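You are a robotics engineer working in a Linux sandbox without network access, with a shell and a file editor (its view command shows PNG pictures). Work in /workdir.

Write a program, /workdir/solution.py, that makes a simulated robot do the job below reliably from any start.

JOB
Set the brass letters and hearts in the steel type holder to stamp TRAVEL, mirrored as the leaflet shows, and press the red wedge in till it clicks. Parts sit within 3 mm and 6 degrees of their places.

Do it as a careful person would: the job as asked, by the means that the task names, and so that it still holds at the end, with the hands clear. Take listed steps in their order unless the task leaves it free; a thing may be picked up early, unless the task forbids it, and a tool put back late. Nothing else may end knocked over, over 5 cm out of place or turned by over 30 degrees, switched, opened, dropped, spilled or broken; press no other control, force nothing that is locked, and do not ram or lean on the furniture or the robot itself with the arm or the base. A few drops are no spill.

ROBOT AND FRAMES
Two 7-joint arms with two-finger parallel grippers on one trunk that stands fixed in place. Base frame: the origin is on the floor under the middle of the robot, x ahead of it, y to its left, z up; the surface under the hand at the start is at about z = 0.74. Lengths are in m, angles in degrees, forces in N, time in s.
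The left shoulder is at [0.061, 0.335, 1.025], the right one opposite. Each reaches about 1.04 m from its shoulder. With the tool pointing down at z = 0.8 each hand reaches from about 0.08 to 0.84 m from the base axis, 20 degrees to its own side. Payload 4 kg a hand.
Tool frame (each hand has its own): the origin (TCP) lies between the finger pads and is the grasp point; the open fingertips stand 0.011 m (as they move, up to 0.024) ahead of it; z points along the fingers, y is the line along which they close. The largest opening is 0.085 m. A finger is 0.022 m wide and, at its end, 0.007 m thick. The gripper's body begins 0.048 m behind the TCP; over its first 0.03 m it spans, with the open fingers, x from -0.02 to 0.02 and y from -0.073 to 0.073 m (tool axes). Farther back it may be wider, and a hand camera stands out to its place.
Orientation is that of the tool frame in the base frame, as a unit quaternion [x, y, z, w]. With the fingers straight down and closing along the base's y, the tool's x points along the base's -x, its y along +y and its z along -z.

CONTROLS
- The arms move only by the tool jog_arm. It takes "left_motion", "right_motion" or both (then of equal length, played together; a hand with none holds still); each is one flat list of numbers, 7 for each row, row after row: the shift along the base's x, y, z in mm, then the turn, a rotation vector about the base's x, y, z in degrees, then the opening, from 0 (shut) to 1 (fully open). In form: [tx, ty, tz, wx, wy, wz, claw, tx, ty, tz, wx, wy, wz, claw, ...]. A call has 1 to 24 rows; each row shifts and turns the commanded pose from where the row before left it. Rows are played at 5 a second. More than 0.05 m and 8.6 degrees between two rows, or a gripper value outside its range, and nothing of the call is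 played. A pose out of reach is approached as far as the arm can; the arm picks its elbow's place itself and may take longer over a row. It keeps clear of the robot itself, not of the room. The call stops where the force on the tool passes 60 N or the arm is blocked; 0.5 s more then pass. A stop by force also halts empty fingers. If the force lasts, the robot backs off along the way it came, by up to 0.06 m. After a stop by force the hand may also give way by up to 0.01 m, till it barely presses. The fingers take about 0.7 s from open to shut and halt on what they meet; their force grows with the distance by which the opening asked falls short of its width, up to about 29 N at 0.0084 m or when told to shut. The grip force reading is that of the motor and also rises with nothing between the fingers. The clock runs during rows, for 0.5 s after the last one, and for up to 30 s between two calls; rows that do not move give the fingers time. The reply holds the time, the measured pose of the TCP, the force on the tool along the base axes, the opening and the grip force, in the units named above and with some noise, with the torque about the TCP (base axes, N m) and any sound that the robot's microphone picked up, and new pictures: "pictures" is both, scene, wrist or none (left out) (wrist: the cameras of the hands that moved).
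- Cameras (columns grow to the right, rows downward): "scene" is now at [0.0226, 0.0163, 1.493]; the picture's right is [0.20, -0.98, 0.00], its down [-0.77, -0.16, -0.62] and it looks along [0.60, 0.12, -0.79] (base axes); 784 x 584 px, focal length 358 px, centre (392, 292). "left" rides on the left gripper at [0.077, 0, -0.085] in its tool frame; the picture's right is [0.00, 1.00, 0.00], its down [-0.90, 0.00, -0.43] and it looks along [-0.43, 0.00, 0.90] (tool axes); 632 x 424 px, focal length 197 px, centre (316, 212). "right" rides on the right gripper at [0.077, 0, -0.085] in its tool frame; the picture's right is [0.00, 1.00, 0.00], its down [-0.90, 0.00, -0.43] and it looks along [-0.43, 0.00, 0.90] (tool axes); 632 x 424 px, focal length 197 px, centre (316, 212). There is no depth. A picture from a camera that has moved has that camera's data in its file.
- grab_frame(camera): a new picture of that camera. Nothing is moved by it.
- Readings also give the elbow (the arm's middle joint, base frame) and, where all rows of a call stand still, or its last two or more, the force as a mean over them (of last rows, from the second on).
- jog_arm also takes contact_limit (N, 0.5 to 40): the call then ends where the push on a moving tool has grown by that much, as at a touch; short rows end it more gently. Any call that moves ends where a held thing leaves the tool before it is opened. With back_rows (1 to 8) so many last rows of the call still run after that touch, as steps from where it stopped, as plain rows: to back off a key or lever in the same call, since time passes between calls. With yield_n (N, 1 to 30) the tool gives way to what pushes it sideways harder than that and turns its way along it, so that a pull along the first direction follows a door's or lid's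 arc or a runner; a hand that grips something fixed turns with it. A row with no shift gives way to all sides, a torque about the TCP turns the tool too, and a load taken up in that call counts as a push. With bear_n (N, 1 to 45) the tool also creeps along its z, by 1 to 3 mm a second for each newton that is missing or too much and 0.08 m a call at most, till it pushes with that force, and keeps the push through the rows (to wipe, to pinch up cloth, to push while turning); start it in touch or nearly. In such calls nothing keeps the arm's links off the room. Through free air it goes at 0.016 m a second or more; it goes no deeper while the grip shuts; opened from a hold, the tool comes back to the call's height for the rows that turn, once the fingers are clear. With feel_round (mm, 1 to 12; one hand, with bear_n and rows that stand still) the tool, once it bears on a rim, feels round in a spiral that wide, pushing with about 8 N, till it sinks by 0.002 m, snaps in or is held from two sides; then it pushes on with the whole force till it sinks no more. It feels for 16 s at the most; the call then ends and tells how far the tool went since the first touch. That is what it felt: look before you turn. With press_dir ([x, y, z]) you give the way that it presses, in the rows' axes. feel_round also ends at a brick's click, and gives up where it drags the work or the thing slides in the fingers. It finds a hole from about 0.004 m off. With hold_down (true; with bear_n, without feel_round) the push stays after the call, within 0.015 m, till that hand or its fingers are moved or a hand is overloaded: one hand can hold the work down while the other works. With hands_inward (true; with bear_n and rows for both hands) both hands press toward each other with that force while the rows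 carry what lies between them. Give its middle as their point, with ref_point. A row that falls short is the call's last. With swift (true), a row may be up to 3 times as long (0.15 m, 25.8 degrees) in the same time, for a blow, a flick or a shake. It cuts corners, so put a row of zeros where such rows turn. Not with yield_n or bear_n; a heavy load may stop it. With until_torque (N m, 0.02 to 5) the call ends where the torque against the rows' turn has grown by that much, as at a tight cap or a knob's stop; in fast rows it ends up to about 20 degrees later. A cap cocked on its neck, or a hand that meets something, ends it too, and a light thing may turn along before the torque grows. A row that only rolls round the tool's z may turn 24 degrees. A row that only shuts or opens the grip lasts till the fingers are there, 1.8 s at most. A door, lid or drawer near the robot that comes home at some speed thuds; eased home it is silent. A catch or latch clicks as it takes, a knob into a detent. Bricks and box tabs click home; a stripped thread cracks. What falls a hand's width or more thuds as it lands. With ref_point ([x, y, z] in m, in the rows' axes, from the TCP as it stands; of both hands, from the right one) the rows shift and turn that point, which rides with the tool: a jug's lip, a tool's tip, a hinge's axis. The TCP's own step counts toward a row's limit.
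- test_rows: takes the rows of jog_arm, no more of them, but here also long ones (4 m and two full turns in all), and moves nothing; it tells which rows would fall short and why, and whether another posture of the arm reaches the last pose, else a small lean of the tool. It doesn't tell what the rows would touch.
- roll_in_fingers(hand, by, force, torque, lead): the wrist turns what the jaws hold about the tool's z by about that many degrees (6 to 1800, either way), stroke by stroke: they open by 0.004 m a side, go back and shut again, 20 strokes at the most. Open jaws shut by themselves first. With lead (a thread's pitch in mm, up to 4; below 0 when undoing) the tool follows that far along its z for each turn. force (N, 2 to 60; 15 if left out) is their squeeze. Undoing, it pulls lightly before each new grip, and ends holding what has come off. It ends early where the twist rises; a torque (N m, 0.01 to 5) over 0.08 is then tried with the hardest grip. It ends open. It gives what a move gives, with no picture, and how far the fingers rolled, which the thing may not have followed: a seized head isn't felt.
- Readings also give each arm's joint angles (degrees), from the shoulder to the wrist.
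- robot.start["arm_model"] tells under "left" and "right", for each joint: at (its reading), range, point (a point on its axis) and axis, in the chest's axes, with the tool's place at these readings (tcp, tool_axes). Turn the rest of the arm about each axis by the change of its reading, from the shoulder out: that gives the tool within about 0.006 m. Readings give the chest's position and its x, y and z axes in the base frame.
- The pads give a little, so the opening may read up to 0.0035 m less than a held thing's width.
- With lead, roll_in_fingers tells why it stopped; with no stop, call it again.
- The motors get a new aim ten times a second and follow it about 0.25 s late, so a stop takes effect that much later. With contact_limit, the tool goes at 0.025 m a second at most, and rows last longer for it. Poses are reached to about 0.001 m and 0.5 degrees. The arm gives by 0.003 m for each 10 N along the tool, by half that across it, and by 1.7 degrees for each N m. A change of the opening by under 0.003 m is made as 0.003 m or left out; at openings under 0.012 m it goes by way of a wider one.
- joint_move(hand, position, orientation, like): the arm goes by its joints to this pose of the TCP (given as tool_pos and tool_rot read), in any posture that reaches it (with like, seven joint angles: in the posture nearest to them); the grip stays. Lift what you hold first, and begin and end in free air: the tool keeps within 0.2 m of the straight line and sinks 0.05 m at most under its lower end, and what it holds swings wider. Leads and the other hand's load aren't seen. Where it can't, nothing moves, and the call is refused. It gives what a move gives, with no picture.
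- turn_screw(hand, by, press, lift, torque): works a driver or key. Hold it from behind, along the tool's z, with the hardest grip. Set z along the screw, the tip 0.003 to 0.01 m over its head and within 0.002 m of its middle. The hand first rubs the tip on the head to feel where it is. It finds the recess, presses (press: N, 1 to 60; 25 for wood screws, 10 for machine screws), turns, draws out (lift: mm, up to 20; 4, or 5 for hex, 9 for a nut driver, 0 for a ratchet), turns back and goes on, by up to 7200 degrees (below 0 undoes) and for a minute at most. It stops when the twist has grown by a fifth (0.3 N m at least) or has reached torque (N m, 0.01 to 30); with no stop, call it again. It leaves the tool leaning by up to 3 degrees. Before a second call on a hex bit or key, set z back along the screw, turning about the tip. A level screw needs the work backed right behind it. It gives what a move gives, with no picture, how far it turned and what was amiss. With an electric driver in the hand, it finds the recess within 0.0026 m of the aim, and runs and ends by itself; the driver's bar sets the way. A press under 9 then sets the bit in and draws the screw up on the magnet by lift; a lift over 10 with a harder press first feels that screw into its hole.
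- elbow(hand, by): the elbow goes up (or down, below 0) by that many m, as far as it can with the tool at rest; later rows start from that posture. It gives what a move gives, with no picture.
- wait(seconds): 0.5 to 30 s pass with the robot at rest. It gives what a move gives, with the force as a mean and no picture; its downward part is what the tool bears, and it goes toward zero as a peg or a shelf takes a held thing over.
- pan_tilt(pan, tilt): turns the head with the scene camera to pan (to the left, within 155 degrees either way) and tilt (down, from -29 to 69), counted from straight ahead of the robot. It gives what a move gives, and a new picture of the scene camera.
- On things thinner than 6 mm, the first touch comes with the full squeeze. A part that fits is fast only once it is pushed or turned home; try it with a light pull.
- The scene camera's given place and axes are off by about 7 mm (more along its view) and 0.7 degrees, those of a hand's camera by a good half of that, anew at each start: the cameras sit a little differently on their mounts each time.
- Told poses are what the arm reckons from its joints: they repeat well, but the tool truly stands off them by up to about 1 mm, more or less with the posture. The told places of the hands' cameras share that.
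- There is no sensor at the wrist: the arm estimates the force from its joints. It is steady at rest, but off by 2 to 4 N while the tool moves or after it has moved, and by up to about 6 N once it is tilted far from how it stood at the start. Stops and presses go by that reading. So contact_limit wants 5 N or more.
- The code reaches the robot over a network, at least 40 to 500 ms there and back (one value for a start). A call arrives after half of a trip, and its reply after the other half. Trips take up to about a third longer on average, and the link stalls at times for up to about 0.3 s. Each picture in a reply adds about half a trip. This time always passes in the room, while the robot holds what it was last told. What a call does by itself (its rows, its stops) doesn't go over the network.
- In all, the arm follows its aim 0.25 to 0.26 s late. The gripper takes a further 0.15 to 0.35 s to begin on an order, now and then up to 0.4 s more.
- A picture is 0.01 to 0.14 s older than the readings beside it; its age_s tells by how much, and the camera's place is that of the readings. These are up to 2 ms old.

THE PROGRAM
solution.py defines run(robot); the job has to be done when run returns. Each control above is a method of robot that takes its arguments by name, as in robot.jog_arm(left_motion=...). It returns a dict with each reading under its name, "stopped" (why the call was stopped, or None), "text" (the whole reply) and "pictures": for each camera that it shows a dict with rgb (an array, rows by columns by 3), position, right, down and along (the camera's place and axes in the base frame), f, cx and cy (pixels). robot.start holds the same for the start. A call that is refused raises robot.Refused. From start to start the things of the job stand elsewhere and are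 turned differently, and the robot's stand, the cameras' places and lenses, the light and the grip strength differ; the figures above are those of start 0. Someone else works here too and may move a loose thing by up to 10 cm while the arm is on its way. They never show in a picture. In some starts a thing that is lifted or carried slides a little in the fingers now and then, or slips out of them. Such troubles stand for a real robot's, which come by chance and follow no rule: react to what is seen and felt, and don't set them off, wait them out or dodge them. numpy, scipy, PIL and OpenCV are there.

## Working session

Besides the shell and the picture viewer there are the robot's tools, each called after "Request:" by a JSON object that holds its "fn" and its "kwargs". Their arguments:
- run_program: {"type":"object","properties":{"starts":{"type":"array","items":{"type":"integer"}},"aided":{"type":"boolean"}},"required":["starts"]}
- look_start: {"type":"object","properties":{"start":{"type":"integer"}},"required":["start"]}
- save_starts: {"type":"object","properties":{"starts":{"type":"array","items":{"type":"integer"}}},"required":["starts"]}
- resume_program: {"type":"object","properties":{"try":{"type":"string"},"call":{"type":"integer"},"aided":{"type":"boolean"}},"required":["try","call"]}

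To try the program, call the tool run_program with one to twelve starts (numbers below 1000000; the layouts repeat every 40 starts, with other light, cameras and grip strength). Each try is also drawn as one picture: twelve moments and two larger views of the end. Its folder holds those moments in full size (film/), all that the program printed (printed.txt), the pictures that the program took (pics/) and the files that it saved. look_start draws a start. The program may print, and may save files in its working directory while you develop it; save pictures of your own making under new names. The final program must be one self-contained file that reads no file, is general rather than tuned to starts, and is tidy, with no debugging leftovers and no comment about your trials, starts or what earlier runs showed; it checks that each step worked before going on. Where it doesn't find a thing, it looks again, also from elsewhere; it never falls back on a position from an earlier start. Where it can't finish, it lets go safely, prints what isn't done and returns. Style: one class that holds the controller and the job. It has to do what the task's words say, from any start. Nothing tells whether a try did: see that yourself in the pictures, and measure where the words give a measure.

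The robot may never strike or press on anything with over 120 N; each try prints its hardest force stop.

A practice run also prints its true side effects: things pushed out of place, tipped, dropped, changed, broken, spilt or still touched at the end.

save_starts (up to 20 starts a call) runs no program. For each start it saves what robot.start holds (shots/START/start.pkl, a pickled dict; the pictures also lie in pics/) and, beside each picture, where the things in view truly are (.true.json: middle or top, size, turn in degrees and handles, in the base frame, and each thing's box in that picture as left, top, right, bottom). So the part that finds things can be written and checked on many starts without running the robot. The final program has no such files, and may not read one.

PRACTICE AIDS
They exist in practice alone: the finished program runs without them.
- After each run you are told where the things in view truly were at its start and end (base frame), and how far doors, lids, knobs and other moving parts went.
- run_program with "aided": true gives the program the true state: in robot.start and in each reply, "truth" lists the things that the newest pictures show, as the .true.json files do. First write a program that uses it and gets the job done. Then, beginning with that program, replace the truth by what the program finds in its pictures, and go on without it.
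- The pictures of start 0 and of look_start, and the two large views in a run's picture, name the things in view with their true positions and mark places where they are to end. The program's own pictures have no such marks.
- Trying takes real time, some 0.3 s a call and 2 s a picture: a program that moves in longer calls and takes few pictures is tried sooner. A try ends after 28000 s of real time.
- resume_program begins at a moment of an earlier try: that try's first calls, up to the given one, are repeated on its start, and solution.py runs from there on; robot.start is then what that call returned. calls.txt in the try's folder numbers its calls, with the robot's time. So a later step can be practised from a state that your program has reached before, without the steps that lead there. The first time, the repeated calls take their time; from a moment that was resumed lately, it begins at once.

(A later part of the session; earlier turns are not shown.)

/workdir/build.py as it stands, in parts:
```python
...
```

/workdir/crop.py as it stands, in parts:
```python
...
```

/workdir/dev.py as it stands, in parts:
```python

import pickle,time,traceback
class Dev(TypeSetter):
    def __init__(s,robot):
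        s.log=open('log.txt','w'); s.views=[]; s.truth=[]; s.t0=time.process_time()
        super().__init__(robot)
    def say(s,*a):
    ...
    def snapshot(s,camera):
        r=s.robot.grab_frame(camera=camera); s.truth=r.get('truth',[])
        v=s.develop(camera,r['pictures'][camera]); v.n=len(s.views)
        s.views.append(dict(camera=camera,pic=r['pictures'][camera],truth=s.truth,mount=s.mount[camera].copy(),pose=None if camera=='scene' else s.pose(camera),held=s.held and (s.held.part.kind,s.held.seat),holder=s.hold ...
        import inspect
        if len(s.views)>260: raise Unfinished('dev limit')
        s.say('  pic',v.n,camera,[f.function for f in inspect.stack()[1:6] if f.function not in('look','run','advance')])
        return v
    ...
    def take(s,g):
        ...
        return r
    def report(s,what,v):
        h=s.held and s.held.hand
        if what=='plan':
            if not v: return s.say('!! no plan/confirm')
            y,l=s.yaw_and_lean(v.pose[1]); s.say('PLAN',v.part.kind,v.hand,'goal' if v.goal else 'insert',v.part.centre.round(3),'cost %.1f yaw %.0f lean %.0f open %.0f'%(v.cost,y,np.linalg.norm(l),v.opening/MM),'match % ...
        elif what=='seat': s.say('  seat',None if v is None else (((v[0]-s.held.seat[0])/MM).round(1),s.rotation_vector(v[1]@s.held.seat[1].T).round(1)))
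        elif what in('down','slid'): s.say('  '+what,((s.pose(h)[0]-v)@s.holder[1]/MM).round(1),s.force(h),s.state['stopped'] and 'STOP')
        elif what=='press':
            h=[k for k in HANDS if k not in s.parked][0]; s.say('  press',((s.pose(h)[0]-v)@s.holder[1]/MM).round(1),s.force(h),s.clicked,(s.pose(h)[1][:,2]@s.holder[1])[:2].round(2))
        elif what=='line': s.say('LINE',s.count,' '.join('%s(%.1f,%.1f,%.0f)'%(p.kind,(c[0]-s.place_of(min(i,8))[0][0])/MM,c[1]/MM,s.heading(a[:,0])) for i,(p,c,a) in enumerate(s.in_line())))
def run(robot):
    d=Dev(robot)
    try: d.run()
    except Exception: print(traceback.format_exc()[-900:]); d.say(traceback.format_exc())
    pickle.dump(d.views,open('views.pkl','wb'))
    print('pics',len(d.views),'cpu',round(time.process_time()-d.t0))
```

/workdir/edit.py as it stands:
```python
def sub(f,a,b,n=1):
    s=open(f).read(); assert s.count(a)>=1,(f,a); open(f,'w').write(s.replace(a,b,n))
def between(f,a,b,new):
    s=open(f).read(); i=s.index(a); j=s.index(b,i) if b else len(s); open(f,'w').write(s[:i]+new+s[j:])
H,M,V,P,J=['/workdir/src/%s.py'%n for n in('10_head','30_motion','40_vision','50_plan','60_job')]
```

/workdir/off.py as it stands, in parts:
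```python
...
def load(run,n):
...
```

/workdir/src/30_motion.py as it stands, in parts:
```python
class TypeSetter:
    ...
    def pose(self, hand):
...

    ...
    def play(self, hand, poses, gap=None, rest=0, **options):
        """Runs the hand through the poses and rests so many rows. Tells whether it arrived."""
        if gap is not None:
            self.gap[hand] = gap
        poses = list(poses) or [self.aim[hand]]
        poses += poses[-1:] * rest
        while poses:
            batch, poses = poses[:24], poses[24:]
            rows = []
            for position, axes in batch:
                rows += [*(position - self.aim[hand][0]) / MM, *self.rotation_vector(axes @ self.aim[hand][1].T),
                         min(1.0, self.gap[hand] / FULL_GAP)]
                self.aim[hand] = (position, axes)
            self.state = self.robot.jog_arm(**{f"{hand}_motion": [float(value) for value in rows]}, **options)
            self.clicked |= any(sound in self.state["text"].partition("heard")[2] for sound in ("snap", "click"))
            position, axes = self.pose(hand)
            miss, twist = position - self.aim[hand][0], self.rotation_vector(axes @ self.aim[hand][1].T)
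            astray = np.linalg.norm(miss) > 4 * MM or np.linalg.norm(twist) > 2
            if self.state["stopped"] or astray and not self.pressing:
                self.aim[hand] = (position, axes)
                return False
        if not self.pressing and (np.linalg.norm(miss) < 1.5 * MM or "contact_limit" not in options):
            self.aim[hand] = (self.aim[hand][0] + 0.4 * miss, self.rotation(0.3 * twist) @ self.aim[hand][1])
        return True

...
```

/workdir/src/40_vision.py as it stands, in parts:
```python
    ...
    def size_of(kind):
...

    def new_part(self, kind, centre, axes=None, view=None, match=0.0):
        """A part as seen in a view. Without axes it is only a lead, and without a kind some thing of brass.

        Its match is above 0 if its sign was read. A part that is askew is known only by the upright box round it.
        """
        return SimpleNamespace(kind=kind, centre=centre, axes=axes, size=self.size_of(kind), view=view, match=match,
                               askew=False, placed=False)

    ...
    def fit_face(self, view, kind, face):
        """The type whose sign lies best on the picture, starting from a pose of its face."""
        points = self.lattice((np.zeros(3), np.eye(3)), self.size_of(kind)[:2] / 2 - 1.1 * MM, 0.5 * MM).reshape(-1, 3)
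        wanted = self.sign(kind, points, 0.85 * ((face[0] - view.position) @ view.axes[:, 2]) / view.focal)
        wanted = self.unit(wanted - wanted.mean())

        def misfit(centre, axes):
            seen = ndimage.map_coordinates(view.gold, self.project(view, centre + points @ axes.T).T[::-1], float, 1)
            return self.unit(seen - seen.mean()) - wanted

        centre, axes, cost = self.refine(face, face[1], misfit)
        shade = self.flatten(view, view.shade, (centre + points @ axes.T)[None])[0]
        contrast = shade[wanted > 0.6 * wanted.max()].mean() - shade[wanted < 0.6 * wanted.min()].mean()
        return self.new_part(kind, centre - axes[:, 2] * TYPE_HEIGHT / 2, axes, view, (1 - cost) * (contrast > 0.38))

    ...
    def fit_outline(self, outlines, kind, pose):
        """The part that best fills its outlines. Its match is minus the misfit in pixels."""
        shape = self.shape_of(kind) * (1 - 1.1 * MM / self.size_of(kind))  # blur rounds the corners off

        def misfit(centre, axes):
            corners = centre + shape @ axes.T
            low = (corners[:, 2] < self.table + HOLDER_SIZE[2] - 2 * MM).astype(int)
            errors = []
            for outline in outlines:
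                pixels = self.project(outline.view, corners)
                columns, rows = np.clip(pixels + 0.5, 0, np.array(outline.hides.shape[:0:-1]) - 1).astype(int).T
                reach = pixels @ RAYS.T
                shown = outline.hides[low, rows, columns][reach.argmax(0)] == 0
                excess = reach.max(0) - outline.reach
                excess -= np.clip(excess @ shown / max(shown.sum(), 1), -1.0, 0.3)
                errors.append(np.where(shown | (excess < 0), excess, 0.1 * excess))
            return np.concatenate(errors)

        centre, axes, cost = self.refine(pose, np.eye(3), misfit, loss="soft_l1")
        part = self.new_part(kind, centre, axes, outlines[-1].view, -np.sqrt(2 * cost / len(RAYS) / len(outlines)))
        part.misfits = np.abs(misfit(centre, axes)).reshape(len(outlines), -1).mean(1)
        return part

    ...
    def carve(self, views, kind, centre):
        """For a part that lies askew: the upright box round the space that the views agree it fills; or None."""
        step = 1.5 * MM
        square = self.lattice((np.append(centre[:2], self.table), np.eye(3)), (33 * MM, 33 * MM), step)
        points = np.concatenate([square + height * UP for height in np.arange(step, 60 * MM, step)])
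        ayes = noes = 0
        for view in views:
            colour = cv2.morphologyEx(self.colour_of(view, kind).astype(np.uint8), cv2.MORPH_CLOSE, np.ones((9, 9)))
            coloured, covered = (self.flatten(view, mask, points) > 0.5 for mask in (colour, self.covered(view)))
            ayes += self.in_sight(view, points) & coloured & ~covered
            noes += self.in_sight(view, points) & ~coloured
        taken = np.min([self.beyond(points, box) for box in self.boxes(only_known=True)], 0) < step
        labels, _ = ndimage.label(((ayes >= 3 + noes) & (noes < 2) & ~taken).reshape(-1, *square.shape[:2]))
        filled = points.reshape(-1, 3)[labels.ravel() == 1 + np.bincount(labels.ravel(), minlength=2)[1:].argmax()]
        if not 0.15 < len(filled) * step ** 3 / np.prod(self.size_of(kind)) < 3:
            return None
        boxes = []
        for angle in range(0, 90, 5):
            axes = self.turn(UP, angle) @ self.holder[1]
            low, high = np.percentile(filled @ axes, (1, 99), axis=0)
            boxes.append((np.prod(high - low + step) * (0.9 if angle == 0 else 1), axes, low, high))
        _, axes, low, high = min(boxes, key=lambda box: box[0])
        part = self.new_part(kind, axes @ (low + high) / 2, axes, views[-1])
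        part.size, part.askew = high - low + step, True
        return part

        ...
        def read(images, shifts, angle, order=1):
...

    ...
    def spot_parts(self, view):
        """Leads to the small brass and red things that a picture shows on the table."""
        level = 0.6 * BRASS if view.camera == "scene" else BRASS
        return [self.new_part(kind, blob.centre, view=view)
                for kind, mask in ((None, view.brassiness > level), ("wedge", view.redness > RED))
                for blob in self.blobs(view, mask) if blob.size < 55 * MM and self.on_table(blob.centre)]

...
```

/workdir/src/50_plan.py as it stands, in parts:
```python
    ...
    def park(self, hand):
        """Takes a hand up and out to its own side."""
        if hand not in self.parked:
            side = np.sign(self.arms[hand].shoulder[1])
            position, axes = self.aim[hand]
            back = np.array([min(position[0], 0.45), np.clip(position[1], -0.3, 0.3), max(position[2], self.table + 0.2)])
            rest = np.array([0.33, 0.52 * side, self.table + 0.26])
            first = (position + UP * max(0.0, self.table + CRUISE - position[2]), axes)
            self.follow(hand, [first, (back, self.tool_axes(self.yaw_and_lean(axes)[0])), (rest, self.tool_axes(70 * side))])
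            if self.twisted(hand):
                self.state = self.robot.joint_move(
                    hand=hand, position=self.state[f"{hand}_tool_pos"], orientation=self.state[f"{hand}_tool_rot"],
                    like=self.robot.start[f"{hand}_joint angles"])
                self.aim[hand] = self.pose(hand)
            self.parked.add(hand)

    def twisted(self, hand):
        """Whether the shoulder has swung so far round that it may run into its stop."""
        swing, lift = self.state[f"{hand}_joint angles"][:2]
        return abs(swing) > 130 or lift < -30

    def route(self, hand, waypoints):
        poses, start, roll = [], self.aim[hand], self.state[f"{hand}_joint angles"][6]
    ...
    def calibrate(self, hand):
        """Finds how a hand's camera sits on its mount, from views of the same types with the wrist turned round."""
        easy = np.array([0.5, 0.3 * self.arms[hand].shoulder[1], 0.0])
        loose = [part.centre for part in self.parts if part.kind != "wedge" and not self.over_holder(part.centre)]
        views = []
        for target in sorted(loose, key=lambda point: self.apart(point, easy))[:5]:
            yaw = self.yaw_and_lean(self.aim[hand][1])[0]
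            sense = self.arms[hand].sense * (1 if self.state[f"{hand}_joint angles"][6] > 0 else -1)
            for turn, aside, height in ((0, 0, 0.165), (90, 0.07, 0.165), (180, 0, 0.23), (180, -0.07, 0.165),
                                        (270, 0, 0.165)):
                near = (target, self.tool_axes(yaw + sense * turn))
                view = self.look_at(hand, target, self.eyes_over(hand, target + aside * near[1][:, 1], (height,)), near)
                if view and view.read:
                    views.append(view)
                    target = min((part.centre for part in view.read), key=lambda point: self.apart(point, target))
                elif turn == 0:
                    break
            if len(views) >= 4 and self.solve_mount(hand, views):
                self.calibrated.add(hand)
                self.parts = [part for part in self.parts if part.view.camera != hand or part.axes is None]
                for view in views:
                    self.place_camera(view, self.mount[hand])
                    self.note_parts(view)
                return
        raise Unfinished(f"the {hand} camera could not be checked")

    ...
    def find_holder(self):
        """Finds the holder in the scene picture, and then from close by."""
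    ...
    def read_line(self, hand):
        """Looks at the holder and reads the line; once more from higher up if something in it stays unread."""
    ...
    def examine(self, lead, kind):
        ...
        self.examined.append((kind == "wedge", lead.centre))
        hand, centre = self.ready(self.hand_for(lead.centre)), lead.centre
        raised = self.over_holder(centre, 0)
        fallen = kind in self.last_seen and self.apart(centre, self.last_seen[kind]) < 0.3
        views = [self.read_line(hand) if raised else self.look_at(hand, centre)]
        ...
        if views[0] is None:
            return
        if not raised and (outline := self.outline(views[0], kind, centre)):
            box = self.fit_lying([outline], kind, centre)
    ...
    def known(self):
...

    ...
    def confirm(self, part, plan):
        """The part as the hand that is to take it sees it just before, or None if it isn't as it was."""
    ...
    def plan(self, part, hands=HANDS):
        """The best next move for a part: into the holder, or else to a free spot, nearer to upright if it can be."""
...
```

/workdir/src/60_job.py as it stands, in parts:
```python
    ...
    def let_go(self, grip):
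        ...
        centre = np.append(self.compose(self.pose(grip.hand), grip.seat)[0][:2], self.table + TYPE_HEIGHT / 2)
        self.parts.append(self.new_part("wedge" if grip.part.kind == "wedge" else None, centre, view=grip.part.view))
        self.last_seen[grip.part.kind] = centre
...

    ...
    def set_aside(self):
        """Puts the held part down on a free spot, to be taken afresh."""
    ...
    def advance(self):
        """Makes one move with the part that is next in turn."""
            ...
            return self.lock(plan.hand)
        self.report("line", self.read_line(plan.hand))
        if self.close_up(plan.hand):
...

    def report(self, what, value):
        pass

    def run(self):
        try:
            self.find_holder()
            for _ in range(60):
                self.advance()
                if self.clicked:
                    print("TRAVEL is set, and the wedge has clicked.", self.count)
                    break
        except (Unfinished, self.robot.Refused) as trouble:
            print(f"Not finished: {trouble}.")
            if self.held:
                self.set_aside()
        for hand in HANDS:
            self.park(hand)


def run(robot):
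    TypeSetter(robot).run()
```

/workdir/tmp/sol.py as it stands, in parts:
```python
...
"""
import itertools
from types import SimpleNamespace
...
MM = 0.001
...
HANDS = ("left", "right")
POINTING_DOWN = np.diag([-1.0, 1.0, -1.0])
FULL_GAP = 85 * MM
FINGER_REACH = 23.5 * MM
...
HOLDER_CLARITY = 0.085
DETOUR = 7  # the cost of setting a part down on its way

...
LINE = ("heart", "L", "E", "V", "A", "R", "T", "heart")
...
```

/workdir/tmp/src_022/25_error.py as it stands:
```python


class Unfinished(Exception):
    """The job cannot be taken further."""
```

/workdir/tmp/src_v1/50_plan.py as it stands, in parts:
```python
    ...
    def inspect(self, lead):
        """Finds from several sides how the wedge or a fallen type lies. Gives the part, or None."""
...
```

```bash
cd /workdir; cp -r src tmp/src_023; cat > tmp/e24.py <<'E'
from edit import *
import os
# parts keep no pictures
sub(V,'''    def new_part(self, kind, centre, axes=None, view=None, match=0.0):
        """A part as seen in a view. Without axes it is only a lead, and without a kind some thing of brass.
''','''    def new_part(self, kind, centre, axes=None, match=0.0):
        """A part that was seen. Without axes it is only a lead, and without a kind some thing of brass.
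''')
sub(V,'''size=self.size_of(kind), view=view, match=match,
                               askew=False, placed=False)''','''size=self.size_of(kind), match=match,
                               askew=False, placed=False)''')
sub(V,'axes, view, (1 - cost) * (contrast > 0.38))','axes, (1 - cost) * (contrast > 0.38))')
sub(V,'axes, outlines[-1].view, -np.sqrt','axes, -np.sqrt')
sub(V,'(low + high) / 2, axes, views[-1])','(low + high) / 2, axes)')
sub(V,'self.new_part(kind, blob.centre, view=view)','self.new_part(kind, blob.centre)')
sub(J,', centre, view=grip.part.view))',', centre))')
sub(P,'''        views = []
        for target in sorted(loose''','''        views, trusted = [], self.known()
        for target in sorted(loose''')
sub(P,'''                self.parts = [part for part in self.parts if part.view.camera != hand or part.axes is None]
''','''                self.parts = [part for part in self.parts if part.axes is None or any(part is old for old in trusted)]
''')
# one class only
os.remove('src/25_error.py')
for f in (P,J): s=open(f).read().replace('raise Unfinished(','raise RuntimeError('); open(f,'w').write(s)
sub(H,'FULL_GAP =','ELBOW_UP = (0, 20, 0, 85, 0, 80)  # joint angles of an arm that is not twisted\nFULL_GAP =')
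between(P,'''            if self.twisted(hand):
                self.state = self.robot.joint_move(''','    def twisted(','''            if self.twisted(hand):
                self.untwist(hand)
            self.parked.add(hand)

    def untwist(self, hand):
        """Gives an arm its plain posture, if it finds a way there."""
        with contextlib.suppress(self.robot.Refused):
            self.state = self.robot.joint_move(
                hand=hand, position=self.state[f"{hand}_tool_pos"], orientation=self.state[f"{hand}_tool_rot"],
                like=[*ELBOW_UP, 0])
            self.aim[hand] = self.pose(hand)

''')
sub(H,'import itertools','import contextlib\nimport itertools')
sub(M,'''            self.clicked |= any(sound in self.state["text"].partition("heard")[2] for sound in ("snap", "click"))
''','''            heard = self.state["text"].partition("heard")[2]
            self.clicked |= self.count == len(LINE) and ("snap" in heard or "click" in heard)
''')
# no hooks
s=open(J).read()
import re
s=s.replace('self.report("line", self.read_line(plan.hand))','self.read_line(plan.hand)')
s=re.sub(r' *self\.report\(.*\)\n','',s)
open(J,'w').write(s)
between(J,'    def report(self','def run(robot)','''    def run(self):
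        trouble = "it took too many moves"
        try:
            self.find_holder()
            for _ in range(MOST_MOVES):
                if not self.clicked:
                    self.advance()
        except (RuntimeError, self.robot.Refused) as error:
            trouble = error
            if self.held:
                self.set_aside()
        for hand in HANDS:
            self.park(hand)
        if not self.clicked:
            print(f"Not done, as {trouble}: {', '.join(LINE[self.count:] + ('wedge',))} still to be set.")
        elif self.count < len(LINE):
            print(f"The wedge has clicked, but the last look confirmed only {self.count} of the {len(LINE)} types.")
        else:
            print("TRAVEL is set, and the wedge has clicked.")


''')
sub(H,'DETOUR = 7','MOST_MOVES = 80\nDETOUR = 7')
E
python tmp/e24.py; head -c 300 src/30_motion.py; tail -n 4 src/20_types.py | cut -c1-80; grep -n "Unfinished" *.py | cut -c1-100; cat devdrop.py; cat off.py
```

```text
class TypeSetter:
    """The controller of both arms, and the job."""

    def __init__(self, robot):
        self.robot = robot
        self.state = robot.start
        self.arms = self.read_arms()
        self.aim = {hand: self.pose(hand) for hand in HANDS}
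        self.gap = dict.fromkeys(HANDS    "Y": (19.8, "-82,80 -85,72 -64,62 -56,54 -16,-19 -17,-58 -23,-64 -44,-67 -47
                "13,-59 12,-21 59,58 68,66 83,70 85,78 82,81 12,81 10,72 27,67 2
                "-20,71 -20,78 -28,81"),
}
dev.py:15:        if len(s.views)>260: raise Unfinished('dev limit')
solution.py:92:class Unfinished(Exception):
solution.py:968:        raise Unfinished(f"the {hand} camera could not be checked")
solution.py:1048:        raise Unfinished("the holder was not found")
solution.py:1172:        raise Unfinished(f"the {kind} was not found")
solution.py:1513:                raise Unfinished(f"no hand can take the {part.kind}")
solution.py:1544:        except (Unfinished, self.robot.Refused) as trouble:
solution.py:1568:        if len(s.views)>260: raise Unfinished('dev limit')


class Drop(Dev):
    P=0.3
    def __init__(s,robot):
        super().__init__(robot); s.rng=np.random.default_rng(int(robot.start['pictures']['scene']['rgb'].sum())%100000); s.drops=0
    def take(s,g):
        r=super().take(g); s.fuse=s.rng.integers(0,3) if s.rng.random()<s.P and s.drops<5 else -1
        if s.drops==0 and s.count>=1: s.fuse=s.rng.integers(0,2)
        return r
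    def follow(s,hand,waypoints,**o):
        if s.held and not s.dropped():
            s.fuse-=1
            if s.fuse==-1:
                poses=s.route(hand,waypoints); k=s.rng.integers(0,len(poses)+1)
                s.play(hand,poses[:k]); p,a=s.aim[hand]
                if p[2]>s.table+.06:
                    b=s.turn(a[:,1],s.rng.uniform(-40,40))@s.turn(a[:,0],s.rng.uniform(-15,15))@a
                    if np.isfinite(s.strain(hand,(p,b))): s.move(hand,(p,b))
                s.play(hand,[],gap=26*MM,rest=2); s.move(hand,(p,a),gap=0.0,rest=4); s.drops+=1
                s.say('!! DEV DROP',s.held.part.kind,p.round(3)); return False
        return super().follow(hand,waypoints,**o)
Dev=Drop
# offline planner state at picture n of a run
import pickle,numpy as np,build,re,types
m=build.module(); MM=.001; UP=m.UP
def load(run,n):
    V=pickle.load(open(f'runs/{run}/views.pkl','rb')); k=V[n]; st=int(re.search(r'start(\d+)',run)[1])%40
    start=pickle.load(open(f'shots/{st}/start.pkl','rb')); b=m.TypeSetter(types.SimpleNamespace(start=start))
    b.holder=k['holder']; b.count=k['count']; b.parts=[b.new_part(*p[:3],match=.99) for p in k['parts']]; b.heights=k['heights'].astype(float); b.bounds=b.heights.copy(); b.V=V
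    b.map_heights=lambda:None
    for v in V[:n+1]: b.mount[v['camera']]=v['mount']
    b.view=lambda i:b.develop(V[i]['camera'],V[i]['pic'])
    b.scene=b.view([i for i in range(n+1) if V[i]['camera']=='scene'][-1]); b.mark_bare(b.scene)
    return b
def show(b,plans,n=6):
    for g in sorted(plans,key=lambda g:g.cost)[:n]:
        y,l=b.yaw_and_lean(g.pose[1]); print(g.hand,'cost %.1f'%g.cost,g.pose[0].round(4),'yaw %.0f lean %.0f open %.0f'%(y,np.linalg.norm(l),g.opening/MM),'burden %.1f'%b.burden(g.hand,g.pose),'crowd %.1f'%b.crowding(g.pose,g.opening,b.boxes(g.part)))
```

```bash
cd /workdir; cat > tmp/e25.py <<'E'
from edit import *
sub(P,'like=[*ELBOW_UP, 0])','like=[*ELBOW_UP, self.state[f"{hand}_joint angles"][6]])')
D='dev.py'
sub(D,"raise Unfinished('dev limit')","raise RuntimeError('dev limit')")
sub(D,"import pickle,time,traceback","import pickle,time,traceback,inspect,resource")
sub(D,"s.log=open('log.txt','w');","s.log=open('log.txt','w'); s.vf=open('views.seq','wb');")
sub(D,"        s.views.append(dict(","        s.views.append(None); pickle.dump(dict(")
sub(D,"astype(np.float16)))\n        import inspect","astype(np.float16)),s.vf); s.vf.flush()")
sub(D,"        r=super().take(g)\n","        s.report('plan',g); r=super().take(g)\n")
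sub(D,"    def report(s,what,v):",'''    def confirm(s,p,g):
        r=super().confirm(p,g)
        if not r: s.say('!! no confirm')
        return r
    def plan(s,p,hands=HANDS):
        r=super().plan(p,hands)
        if not r: s.say('!! no plan',p.kind,p.centre.round(3))
        return r
    def untwist(s,h):
        a=s.state[h+'_joint angles']; super().untwist(h); s.say('!! UNTWIST',a,s.state[h+'_joint angles'])
    def read_line(s,h):
        v=super().read_line(h); s.report('line',v); return v
    def shift(s,hand,by,step=15*MM,**o):
        r=super().shift(hand,by,step,**o); f=inspect.currentframe().f_back
        if f.f_code.co_name=='lower_in' and step in(3*MM,MM): s.report('down' if step>MM else 'slid',f.f_locals['position'])
        if 'bear_n' in o: s.report('press',f.f_locals['position'])
        return r
    def report(s,what,v):''')
sub(D,"    pickle.dump(d.views,open('views.pkl','wb'))\n","")
sub(D,"round(time.process_time()-d.t0))","round(time.process_time()-d.t0),'MB',resource.getrusage(0).ru_maxrss>>10)")
E
python tmp/e25.py; cat > vload.py <<'E'
import pickle,os
def vload(d):
    if os.path.exists(d+'/views.pkl'): return pickle.load(open(d+'/views.pkl','rb'))
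    V=[]; f=open(d+'/views.seq','rb')
    try:
        while 1: V.append(pickle.load(f))
    except EOFError: return V
E
grep -n "views.pkl" *.py | grep -v solution | cut -c1-160; python build.py dev.py; awk 'length>120' src/*.py | wc -l
```

```text
crop.py:4:m=build.module(); b=build.bare(m); V=pickle.load(open(f'runs/{sys.argv[1]}/views.pkl','rb')); p=np.array(list(map(float,sys.argv[2:5]))); A=[];B=[]
off.py:5:    V=pickle.load(open(f'runs/{run}/views.pkl','rb')); k=V[n]; st=int(re.search(r'start(\d+)',run)[1])%40
seqs.py:5:    V=pickle.load(open(d+'/views.pkl','rb')); cur=None; seen=[]; kind=None
sv.py:4:V=pickle.load(open(f'runs/{sys.argv[1]}/views.pkl','rb')); ims=[]
t13.py:7:    V=pickle.load(open(f'runs/{r}/views.pkl','rb'))
t14.py:3:V=pickle.load(open(f'runs/{sys.argv[1]}/views.pkl','rb')); ids=list(map(int,sys.argv[2:]))
t15.py:4:    V=pickle.load(open(f'runs/{r}/views.pkl','rb')); log=open(f'runs/{r}/log.txt').read()
t16.py:5:b=m.TypeSetter(NS(start=st)); V=pickle.load(open('runs/015_start21/views.pkl','rb')); k=V[16]
t17.py:5:V=pickle.load(open(f'runs/{sys.argv[1]}/views.pkl','rb')); kind=sys.argv[2]; c=np.array([float(sys.argv[3]),float(sys.argv[4]),.75])
t18.py:3:V=pickle.load(open('runs/016_start4/views.pkl','rb')); L=np.array([.513,-.079,.751])
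t19.py:6:    for i,k in enumerate(pickle.load(open(d+'/views.pkl','rb'))):
t21.py:11:  for k in pickle.load(open(d+'/views.pkl','rb')):
vload.py:3:    if os.path.exists(d+'/views.pkl'): return pickle.load(open(d+'/views.pkl','rb'))
1644 lines
17
```

```bash
cd /workdir; sed -i "s#pickle.load(open(f'runs/{sys.argv\[1\]}/views.pkl','rb'))#__import__('vload').vload('runs/'+sys.argv[1])#" crop.py sv.py; sed -i "s#pickle.load(open(f'runs/{run}/views.pkl','rb'))#__import__('vload').vload('runs/'+run)#" off.py; sed -i "s#pickle.load(open(d+'/views.pkl','rb'))#__import__('vload').vload(d)#" seqs.py
```

```text
(no output)
```

Request:
{"fn": "run_program", "kwargs": {"starts": [22,86,31,32,33,34], "aided": true}}

```text
start 22: the program ran to its end; ended at 645 s after 314 calls; force stops 0; side effects: none; picture: runs/024_start22/film.png
truly, at the start (base frame, m): brass heart middle [0.535, -0.11, 0.752], turned -132.0 degrees; letter l type middle [0.676, -0.08, 0.752], turned 123.0 degrees; letter e type middle [0.739, -0.063, 0.752], turned 16.0 degrees; letter v type middle [0.773, 0.15, 0.752], turned -86.0 degrees; letter a type middle [0.726, -0.165, 0.752], turned 125.0 degrees; letter r type middle [0.457, 0.123, 0.752], turned -109.0 degrees; letter t type middle [0.752, -0.294, 0.752], turned 94.0 degrees; brass heart middle [0.761, -0.244, 0.752], turned 44.0 degrees; locking wedge middle [0.512, 0.071, 0.748], turned 47.0 degrees; corner post middle [0.6, -0.43, 0.798], turned -90.0 degrees; letter y type middle [0.717, 0.18, 0.752], turned -86.0 degrees; steel type holder middle [0.61, 0.018, 0.749], turned -90.0 degrees; letter p type middle [0.717, 0.06, 0.752], turned -88.0 degrees; corner post middle [0.6, -0.49, 0.798], turned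 -90.0 degrees; corner post middle [0.66, -0.43, 0.798], turned -90.0 degrees; heart figure middle [0.57, 0.45, 0.769], turned -90.0 degrees
truly, at the end (base frame, m): brass heart middle [0.61, 0.051, 0.76], turned -90.0 degrees; letter l type middle [0.61, 0.035, 0.76], turned -90.0 degrees; letter e type middle [0.61, 0.018, 0.76], turned -90.0 degrees; letter v type middle [0.61, 0.0, 0.76], turned -90.0 degrees; letter a type middle [0.61, -0.021, 0.76], turned -90.0 degrees; letter r type middle [0.61, -0.04, 0.76], turned -90.0 degrees; letter t type middle [0.61, -0.057, 0.76], turned -90.0 degrees; brass heart middle [0.61, -0.073, 0.76], turned -90.0 degrees; locking wedge middle [0.61, -0.091, 0.759], turned -90.0 degrees; brass candle cup middle [0.405, 0.518, 0.752], turned 180.0 degrees; brass candle cup middle [0.405, 0.59, 0.752], turned 180.0 degrees; brass candle cup middle [0.405, 0.446, 0.752], turned 180.0 degrees; brass candle cup middle [0.465, 0.554, 0.752], turned 180.0 degrees; brass candle cup middle [0.465, 0.482, 0.752], turned 180.0 degrees; five figure middle [0.57, 0.518, 0.776], turned -90.0 degrees; flower figure middle [0.57, 0.586, 0.773], turned -90.0 degrees
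TRAVEL is set, and the wedge has clicked.
pics 65 cpu 32 MB 237

start 86: the program ran to its end; ended at 599 s after 336 calls; force stops 0; side effects: none; picture: runs/024_start86/film.png
truly, at the start (base frame, m): brass heart middle [0.748, 0.39, 0.752], turned -125.0 degrees; letter l type middle [0.81, 0.047, 0.752], turned 172.0 degrees; letter e type middle [0.591, 0.025, 0.752], turned 180.0 degrees; letter v type middle [0.718, 0.34, 0.752], turned 136.0 degrees; letter a type middle [0.689, -0.174, 0.752], turned 74.0 degrees; letter r type middle [0.74, 0.29, 0.752], turned 157.0 degrees; letter t type middle [0.629, 0.01, 0.752], turned 119.0 degrees; brass heart middle [0.768, -0.142, 0.752], turned -31.0 degrees; locking wedge middle [0.537, 0.168, 0.748], turned -94.0 degrees; brass candle cup middle [0.505, 0.546, 0.752], turned 180.0 degrees; heart figure middle [0.67, 0.55, 0.769], turned -90.0 degrees; brass candle cup middle [0.565, 0.582, 0.752], turned 180.0 degrees; brass candle cup middle [0.505, 0.618, 0.752], turned 180.0 degrees; letter k type middle [0.705, -0.09, 0.752], turned -88.0 degrees; birthday candle middle [0.775, 0.54, 0.785], turned 180.0 degrees; letter y type middle [0.817, 0.28, 0.752], turned -86.0 degrees
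truly, at the end (base frame, m): brass heart middle [0.71, 0.027, 0.76], turned -90.0 degrees; letter l type middle [0.71, 0.135, 0.76], turned -90.0 degrees; letter e type middle [0.71, 0.118, 0.76], turned -90.0 degrees; letter v type middle [0.71, 0.1, 0.76], turned -90.0 degrees; letter a type middle [0.71, 0.079, 0.76], turned -90.0 degrees; letter r type middle [0.71, 0.06, 0.76], turned -90.0 degrees; letter t type middle [0.71, 0.043, 0.76], turned -90.0 degrees; brass heart middle [0.71, 0.151, 0.76], turned -90.0 degrees; locking wedge middle [0.71, 0.009, 0.759], turned 90.0 degrees; brass candle cup middle [0.505, 0.546, 0.752], turned 180.0 degrees; brass candle cup middle [0.505, 0.618, 0.752], turned 180.0 degrees; brass candle cup middle [0.565, 0.582, 0.752], turned 180.0 degrees; brass candle cup middle [0.505, 0.69, 0.752], turned 180.0 degrees; brass candle cup middle [0.565, 0.654, 0.752], turned 180.0 degrees; heart figure middle [0.67, 0.55, 0.769], turned -90.0 degrees; five figure middle [0.67, 0.618, 0.776], turned -90.0 degrees
TRAVEL is set, and the wedge has clicked.
pics 62 cpu 33 MB 233

start 31: the program ran to its end; ended at 523 s after 307 calls; force stops 0; side effects: none; picture: runs/024_start31/film.png
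truly, at the start (base frame, m): brass heart middle [0.658, 0.41, 0.752], turned -142.0 degrees; letter l type middle [0.626, 0.239, 0.752], turned 30.0 degrees; letter e type middle [0.672, 0.146, 0.752], turned 121.0 degrees; letter v type middle [0.554, 0.416, 0.752], turned -73.0 degrees; letter a type middle [0.376, 0.289, 0.752], turned 67.0 degrees; letter r type middle [0.602, 0.41, 0.752], turned -124.0 degrees; letter t type middle [0.672, 0.282, 0.752], turned 100.0 degrees; brass heart middle [0.701, 0.023, 0.752], turned 170.0 degrees; locking wedge middle [0.643, 0.08, 0.748], turned -134.0 degrees; letter k type middle [0.555, -0.04, 0.752], turned -88.0 degrees; letter f type middle [0.655, 0.03, 0.752], turned -93.0 degrees; steel type holder middle [0.56, 0.168, 0.749], turned -90.0 degrees; corner post middle [0.55, -0.28, 0.798], turned -90.0 degrees; corner post middle [0.61, -0.28, 0.798], turned -90.0 degrees; heart figure middle [0.52, 0.6, 0.769], turned -90.0 degrees; birthday candle middle [0.625, 0.59, 0.785], turned 180.0 degrees
truly, at the end (base frame, m): brass heart middle [0.56, 0.077, 0.76], turned -90.0 degrees; letter l type middle [0.561, 0.185, 0.76], turned -90.0 degrees; letter e type middle [0.561, 0.168, 0.76], turned -90.0 degrees; letter v type middle [0.56, 0.15, 0.76], turned -90.0 degrees; letter a type middle [0.56, 0.13, 0.76], turned -90.0 degrees; letter r type middle [0.56, 0.11, 0.76], turned -90.0 degrees; letter t type middle [0.56, 0.093, 0.76], turned -90.0 degrees; brass heart middle [0.561, 0.201, 0.76], turned -90.0 degrees; locking wedge middle [0.56, 0.06, 0.759], turned 91.0 degrees; brass candle cup middle [0.355, 0.596, 0.752], turned 180.0 degrees; brass candle cup middle [0.415, 0.632, 0.752],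 turned 180.0 degrees; brass candle cup middle [0.355, 0.668, 0.752], turned 180.0 degrees; heart figure middle [0.52, 0.6, 0.769], turned -90.0 degrees; brass candle cup middle [0.415, 0.704, 0.752], turned 180.0 degrees; five figure middle [0.52, 0.668, 0.776], turned -90.0 degrees; brass candle cup middle [0.355, 0.74, 0.752], turned 180.0 degrees
TRAVEL is set, and the wedge has clicked.
pics 61 cpu 32 MB 237

start 32: the program ran to its end; ended at 607 s after 300 calls; force stops 0; side effects: none; picture: runs/024_start32/film.png
truly, at the start (base frame, m): brass heart middle [0.5, 0.131, 0.752], turned -46.0 degrees; letter l type middle [0.408, 0.03, 0.752], turned 68.0 degrees; letter e type middle [0.66, -0.193, 0.752], turned -53.0 degrees; letter v type middle [0.524, 0.326, 0.752], turned 131.0 degrees; letter a type middle [0.533, -0.23, 0.752], turned -147.0 degrees; letter r type middle [0.64, -0.029, 0.752], turned 4.0 degrees; letter t type middle [0.723, -0.205, 0.752], turned -103.0 degrees; brass heart middle [0.59, -0.164, 0.752], turned -179.0 degrees; locking wedge middle [0.626, 0.027, 0.748], turned -63.0 degrees; corner post middle [0.55, -0.38, 0.798], turned -90.0 degrees; corner post middle [0.61, -0.38, 0.798], turned -90.0 degrees; corner post middle [0.55, -0.44, 0.798], turned -90.0 degrees; letter y type middle [0.667, 0.23, 0.752], turned -86.0 degrees; steel type holder middle [0.56, 0.068, 0.749], turned -90.0 degrees; corner post middle [0.61, -0.44, 0.798], turned -90.0 degrees; letter p type middle [0.667, 0.11, 0.752], turned -88.0 degrees
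truly, at the end (base frame, m): brass heart middle [0.56, 0.101, 0.76], turned -90.0 degrees; letter l type middle [0.56, 0.085, 0.76], turned -90.0 degrees; letter e type middle [0.56, 0.068, 0.76], turned -90.0 degrees; letter v type middle [0.56, 0.05, 0.76], turned -90.0 degrees; letter a type middle [0.56, 0.03, 0.76], turned -90.0 degrees; letter r type middle [0.56, 0.01, 0.76], turned -90.0 degrees; letter t type middle [0.56, -0.007, 0.76], turned -90.0 degrees; brass heart middle [0.56, -0.024, 0.76], turned -89.0 degrees; locking wedge middle [0.56, -0.04, 0.759], turned 91.0 degrees; brass candle cup middle [0.355, 0.496, 0.752], turned -180.0 degrees; brass candle cup middle [0.355, 0.568, 0.752], turned -180.0 degrees; brass candle cup middle [0.415, 0.532, 0.752], turned -180.0 degrees; brass candle cup middle [0.415, 0.604, 0.752], turned -180.0 degrees; brass candle cup middle [0.355, 0.64, 0.752], turned -180.0 degrees; heart figure middle [0.52, 0.5, 0.769], turned -90.0 degrees; five figure middle [0.52, 0.568, 0.776], turned -90.0 degrees
TRAVEL is set, and the wedge has clicked.
pics 57 cpu 31 MB 236

start 33: the program ran to its end; ended at 555 s after 321 calls; force stops 0; side effects: none; picture: runs/024_start33/film.png
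truly, at the start (base frame, m): brass heart middle [0.657, 0.321, 0.752], turned 126.0 degrees; letter l type middle [0.551, 0.166, 0.752], turned -146.0 degrees; letter e type middle [0.5, 0.009, 0.752], turned 138.0 degrees; letter v type middle [0.721, 0.017, 0.752], turned -104.0 degrees; letter a type middle [0.723, 0.224, 0.752], turned 108.0 degrees; letter r type middle [0.55, 0.026, 0.752], turned 128.0 degrees; letter t type middle [0.665, -0.094, 0.752], turned -171.0 degrees; brass heart middle [0.712, -0.125, 0.752], turned 11.0 degrees; locking wedge middle [0.786, 0.158, 0.748], turned -32.0 degrees; brass candle cup middle [0.455, 0.496, 0.752], turned -180.0 degrees; heart figure middle [0.62, 0.5, 0.769], turned -90.0 degrees; letter k type middle [0.655, -0.14, 0.752], turned -88.0 degrees; brass candle cup middle [0.515, 0.532, 0.752], turned -180.0 degrees; steel type holder middle [0.66, 0.068, 0.749], turned -90.0 degrees; brass candle cup middle [0.455, 0.568, 0.752], turned -180.0 degrees; five figure middle [0.62, 0.568, 0.776], turned -90.0 degrees
truly, at the end (base frame, m): brass heart middle [0.66, -0.022, 0.76], turned -90.0 degrees; letter l type middle [0.66, 0.086, 0.76], turned -90.0 degrees; letter e type middle [0.66, 0.069, 0.76], turned -90.0 degrees; letter v type middle [0.66, 0.05, 0.76], turned -90.0 degrees; letter a type middle [0.66, 0.03, 0.76], turned -90.0 degrees; letter r type middle [0.66, 0.011, 0.76], turned -90.0 degrees; letter t type middle [0.66, -0.007, 0.76], turned -90.0 degrees; brass heart middle [0.66, 0.102, 0.76], turned -90.0 degrees; locking wedge middle [0.66, -0.04, 0.759], turned -90.0 degrees; brass candle cup middle [0.455, 0.496, 0.752], turned -180.0 degrees; brass candle cup middle [0.455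, 0.568, 0.752], turned -180.0 degrees; brass candle cup middle [0.455, 0.64, 0.752], turned -180.0 degrees; brass candle cup middle [0.515, 0.532, 0.752], turned -180.0 degrees; brass candle cup middle [0.515, 0.604, 0.752], turned -180.0 degrees; heart figure middle [0.62, 0.5, 0.769], turned -90.0 degrees; five figure middle [0.62, 0.568, 0.776], turned -90.0 degrees
TRAVEL is set, and the wedge has clicked.
pics 60 cpu 33 MB 237

start 34: the program ran to its end; ended at 608 s after 346 calls; force stops 0; side effects: none; picture: runs/024_start34/film.png
truly, at the start (base frame, m): brass heart middle [0.562, 0.441, 0.752], turned -33.0 degrees; letter l type middle [0.727, 0.249, 0.752], turned 124.0 degrees; letter e type middle [0.62, 0.132, 0.752], turned -8.0 degrees; letter v type middle [0.641, 0.284, 0.752], turned 107.0 degrees; letter a type middle [0.501, 0.146, 0.752], turned -114.0 degrees; letter r type middle [0.646, 0.452, 0.752], turned 1.0 degrees; letter t type middle [0.621, 0.194, 0.752], turned -174.0 degrees; brass heart middle [0.355, 0.009, 0.752], turned 44.0 degrees; locking wedge middle [0.443, -0.037, 0.748], turned -141.0 degrees; letter k type middle [0.555, -0.04, 0.752], turned -88.0 degrees; steel type holder middle [0.56, 0.168, 0.749], turned -90.0 degrees; letter y type middle [0.667, 0.33, 0.752], turned -86.0 degrees; corner post middle [0.55, -0.28, 0.798], turned -90.0 degrees; letter p type middle [0.667, 0.21, 0.752], turned -88.0 degrees; heart figure middle [0.52, 0.6, 0.769], turned -90.0 degrees; brass candle cup middle [0.355, 0.596, 0.752], turned -180.0 degrees
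truly, at the end (base frame, m): brass heart middle [0.56, 0.077, 0.76], turned -90.0 degrees; letter l type middle [0.56, 0.185, 0.76], turned -90.0 degrees; letter e type middle [0.56, 0.169, 0.76], turned -90.0 degrees; letter v type middle [0.56, 0.15, 0.76], turned -90.0 degrees; letter a type middle [0.56, 0.13, 0.76], turned -90.0 degrees; letter r type middle [0.56, 0.111, 0.76], turned -90.0 degrees; letter t type middle [0.56, 0.093, 0.76], turned -90.0 degrees; brass heart middle [0.56, 0.201, 0.76], turned -90.0 degrees; locking wedge middle [0.56, 0.06, 0.759], turned 90.0 degrees; brass candle cup middle [0.355, 0.596, 0.752], turned -180.0 degrees; brass candle cup middle [0.415, 0.632, 0.752], turned -180.0 degrees; brass candle cup middle [0.355, 0.668, 0.752], turned -180.0 degrees; heart figure middle [0.52, 0.6, 0.769], turned -90.0 degrees; brass candle cup middle [0.415, 0.704, 0.752], turned -180.0 degrees; five figure middle [0.52, 0.668, 0.776], turned -90.0 degrees; brass candle cup middle [0.355, 0.74, 0.752], turned -180.0 degrees
TRAVEL is set, and the wedge has clicked.
pics 64 cpu 34 MB 236
```

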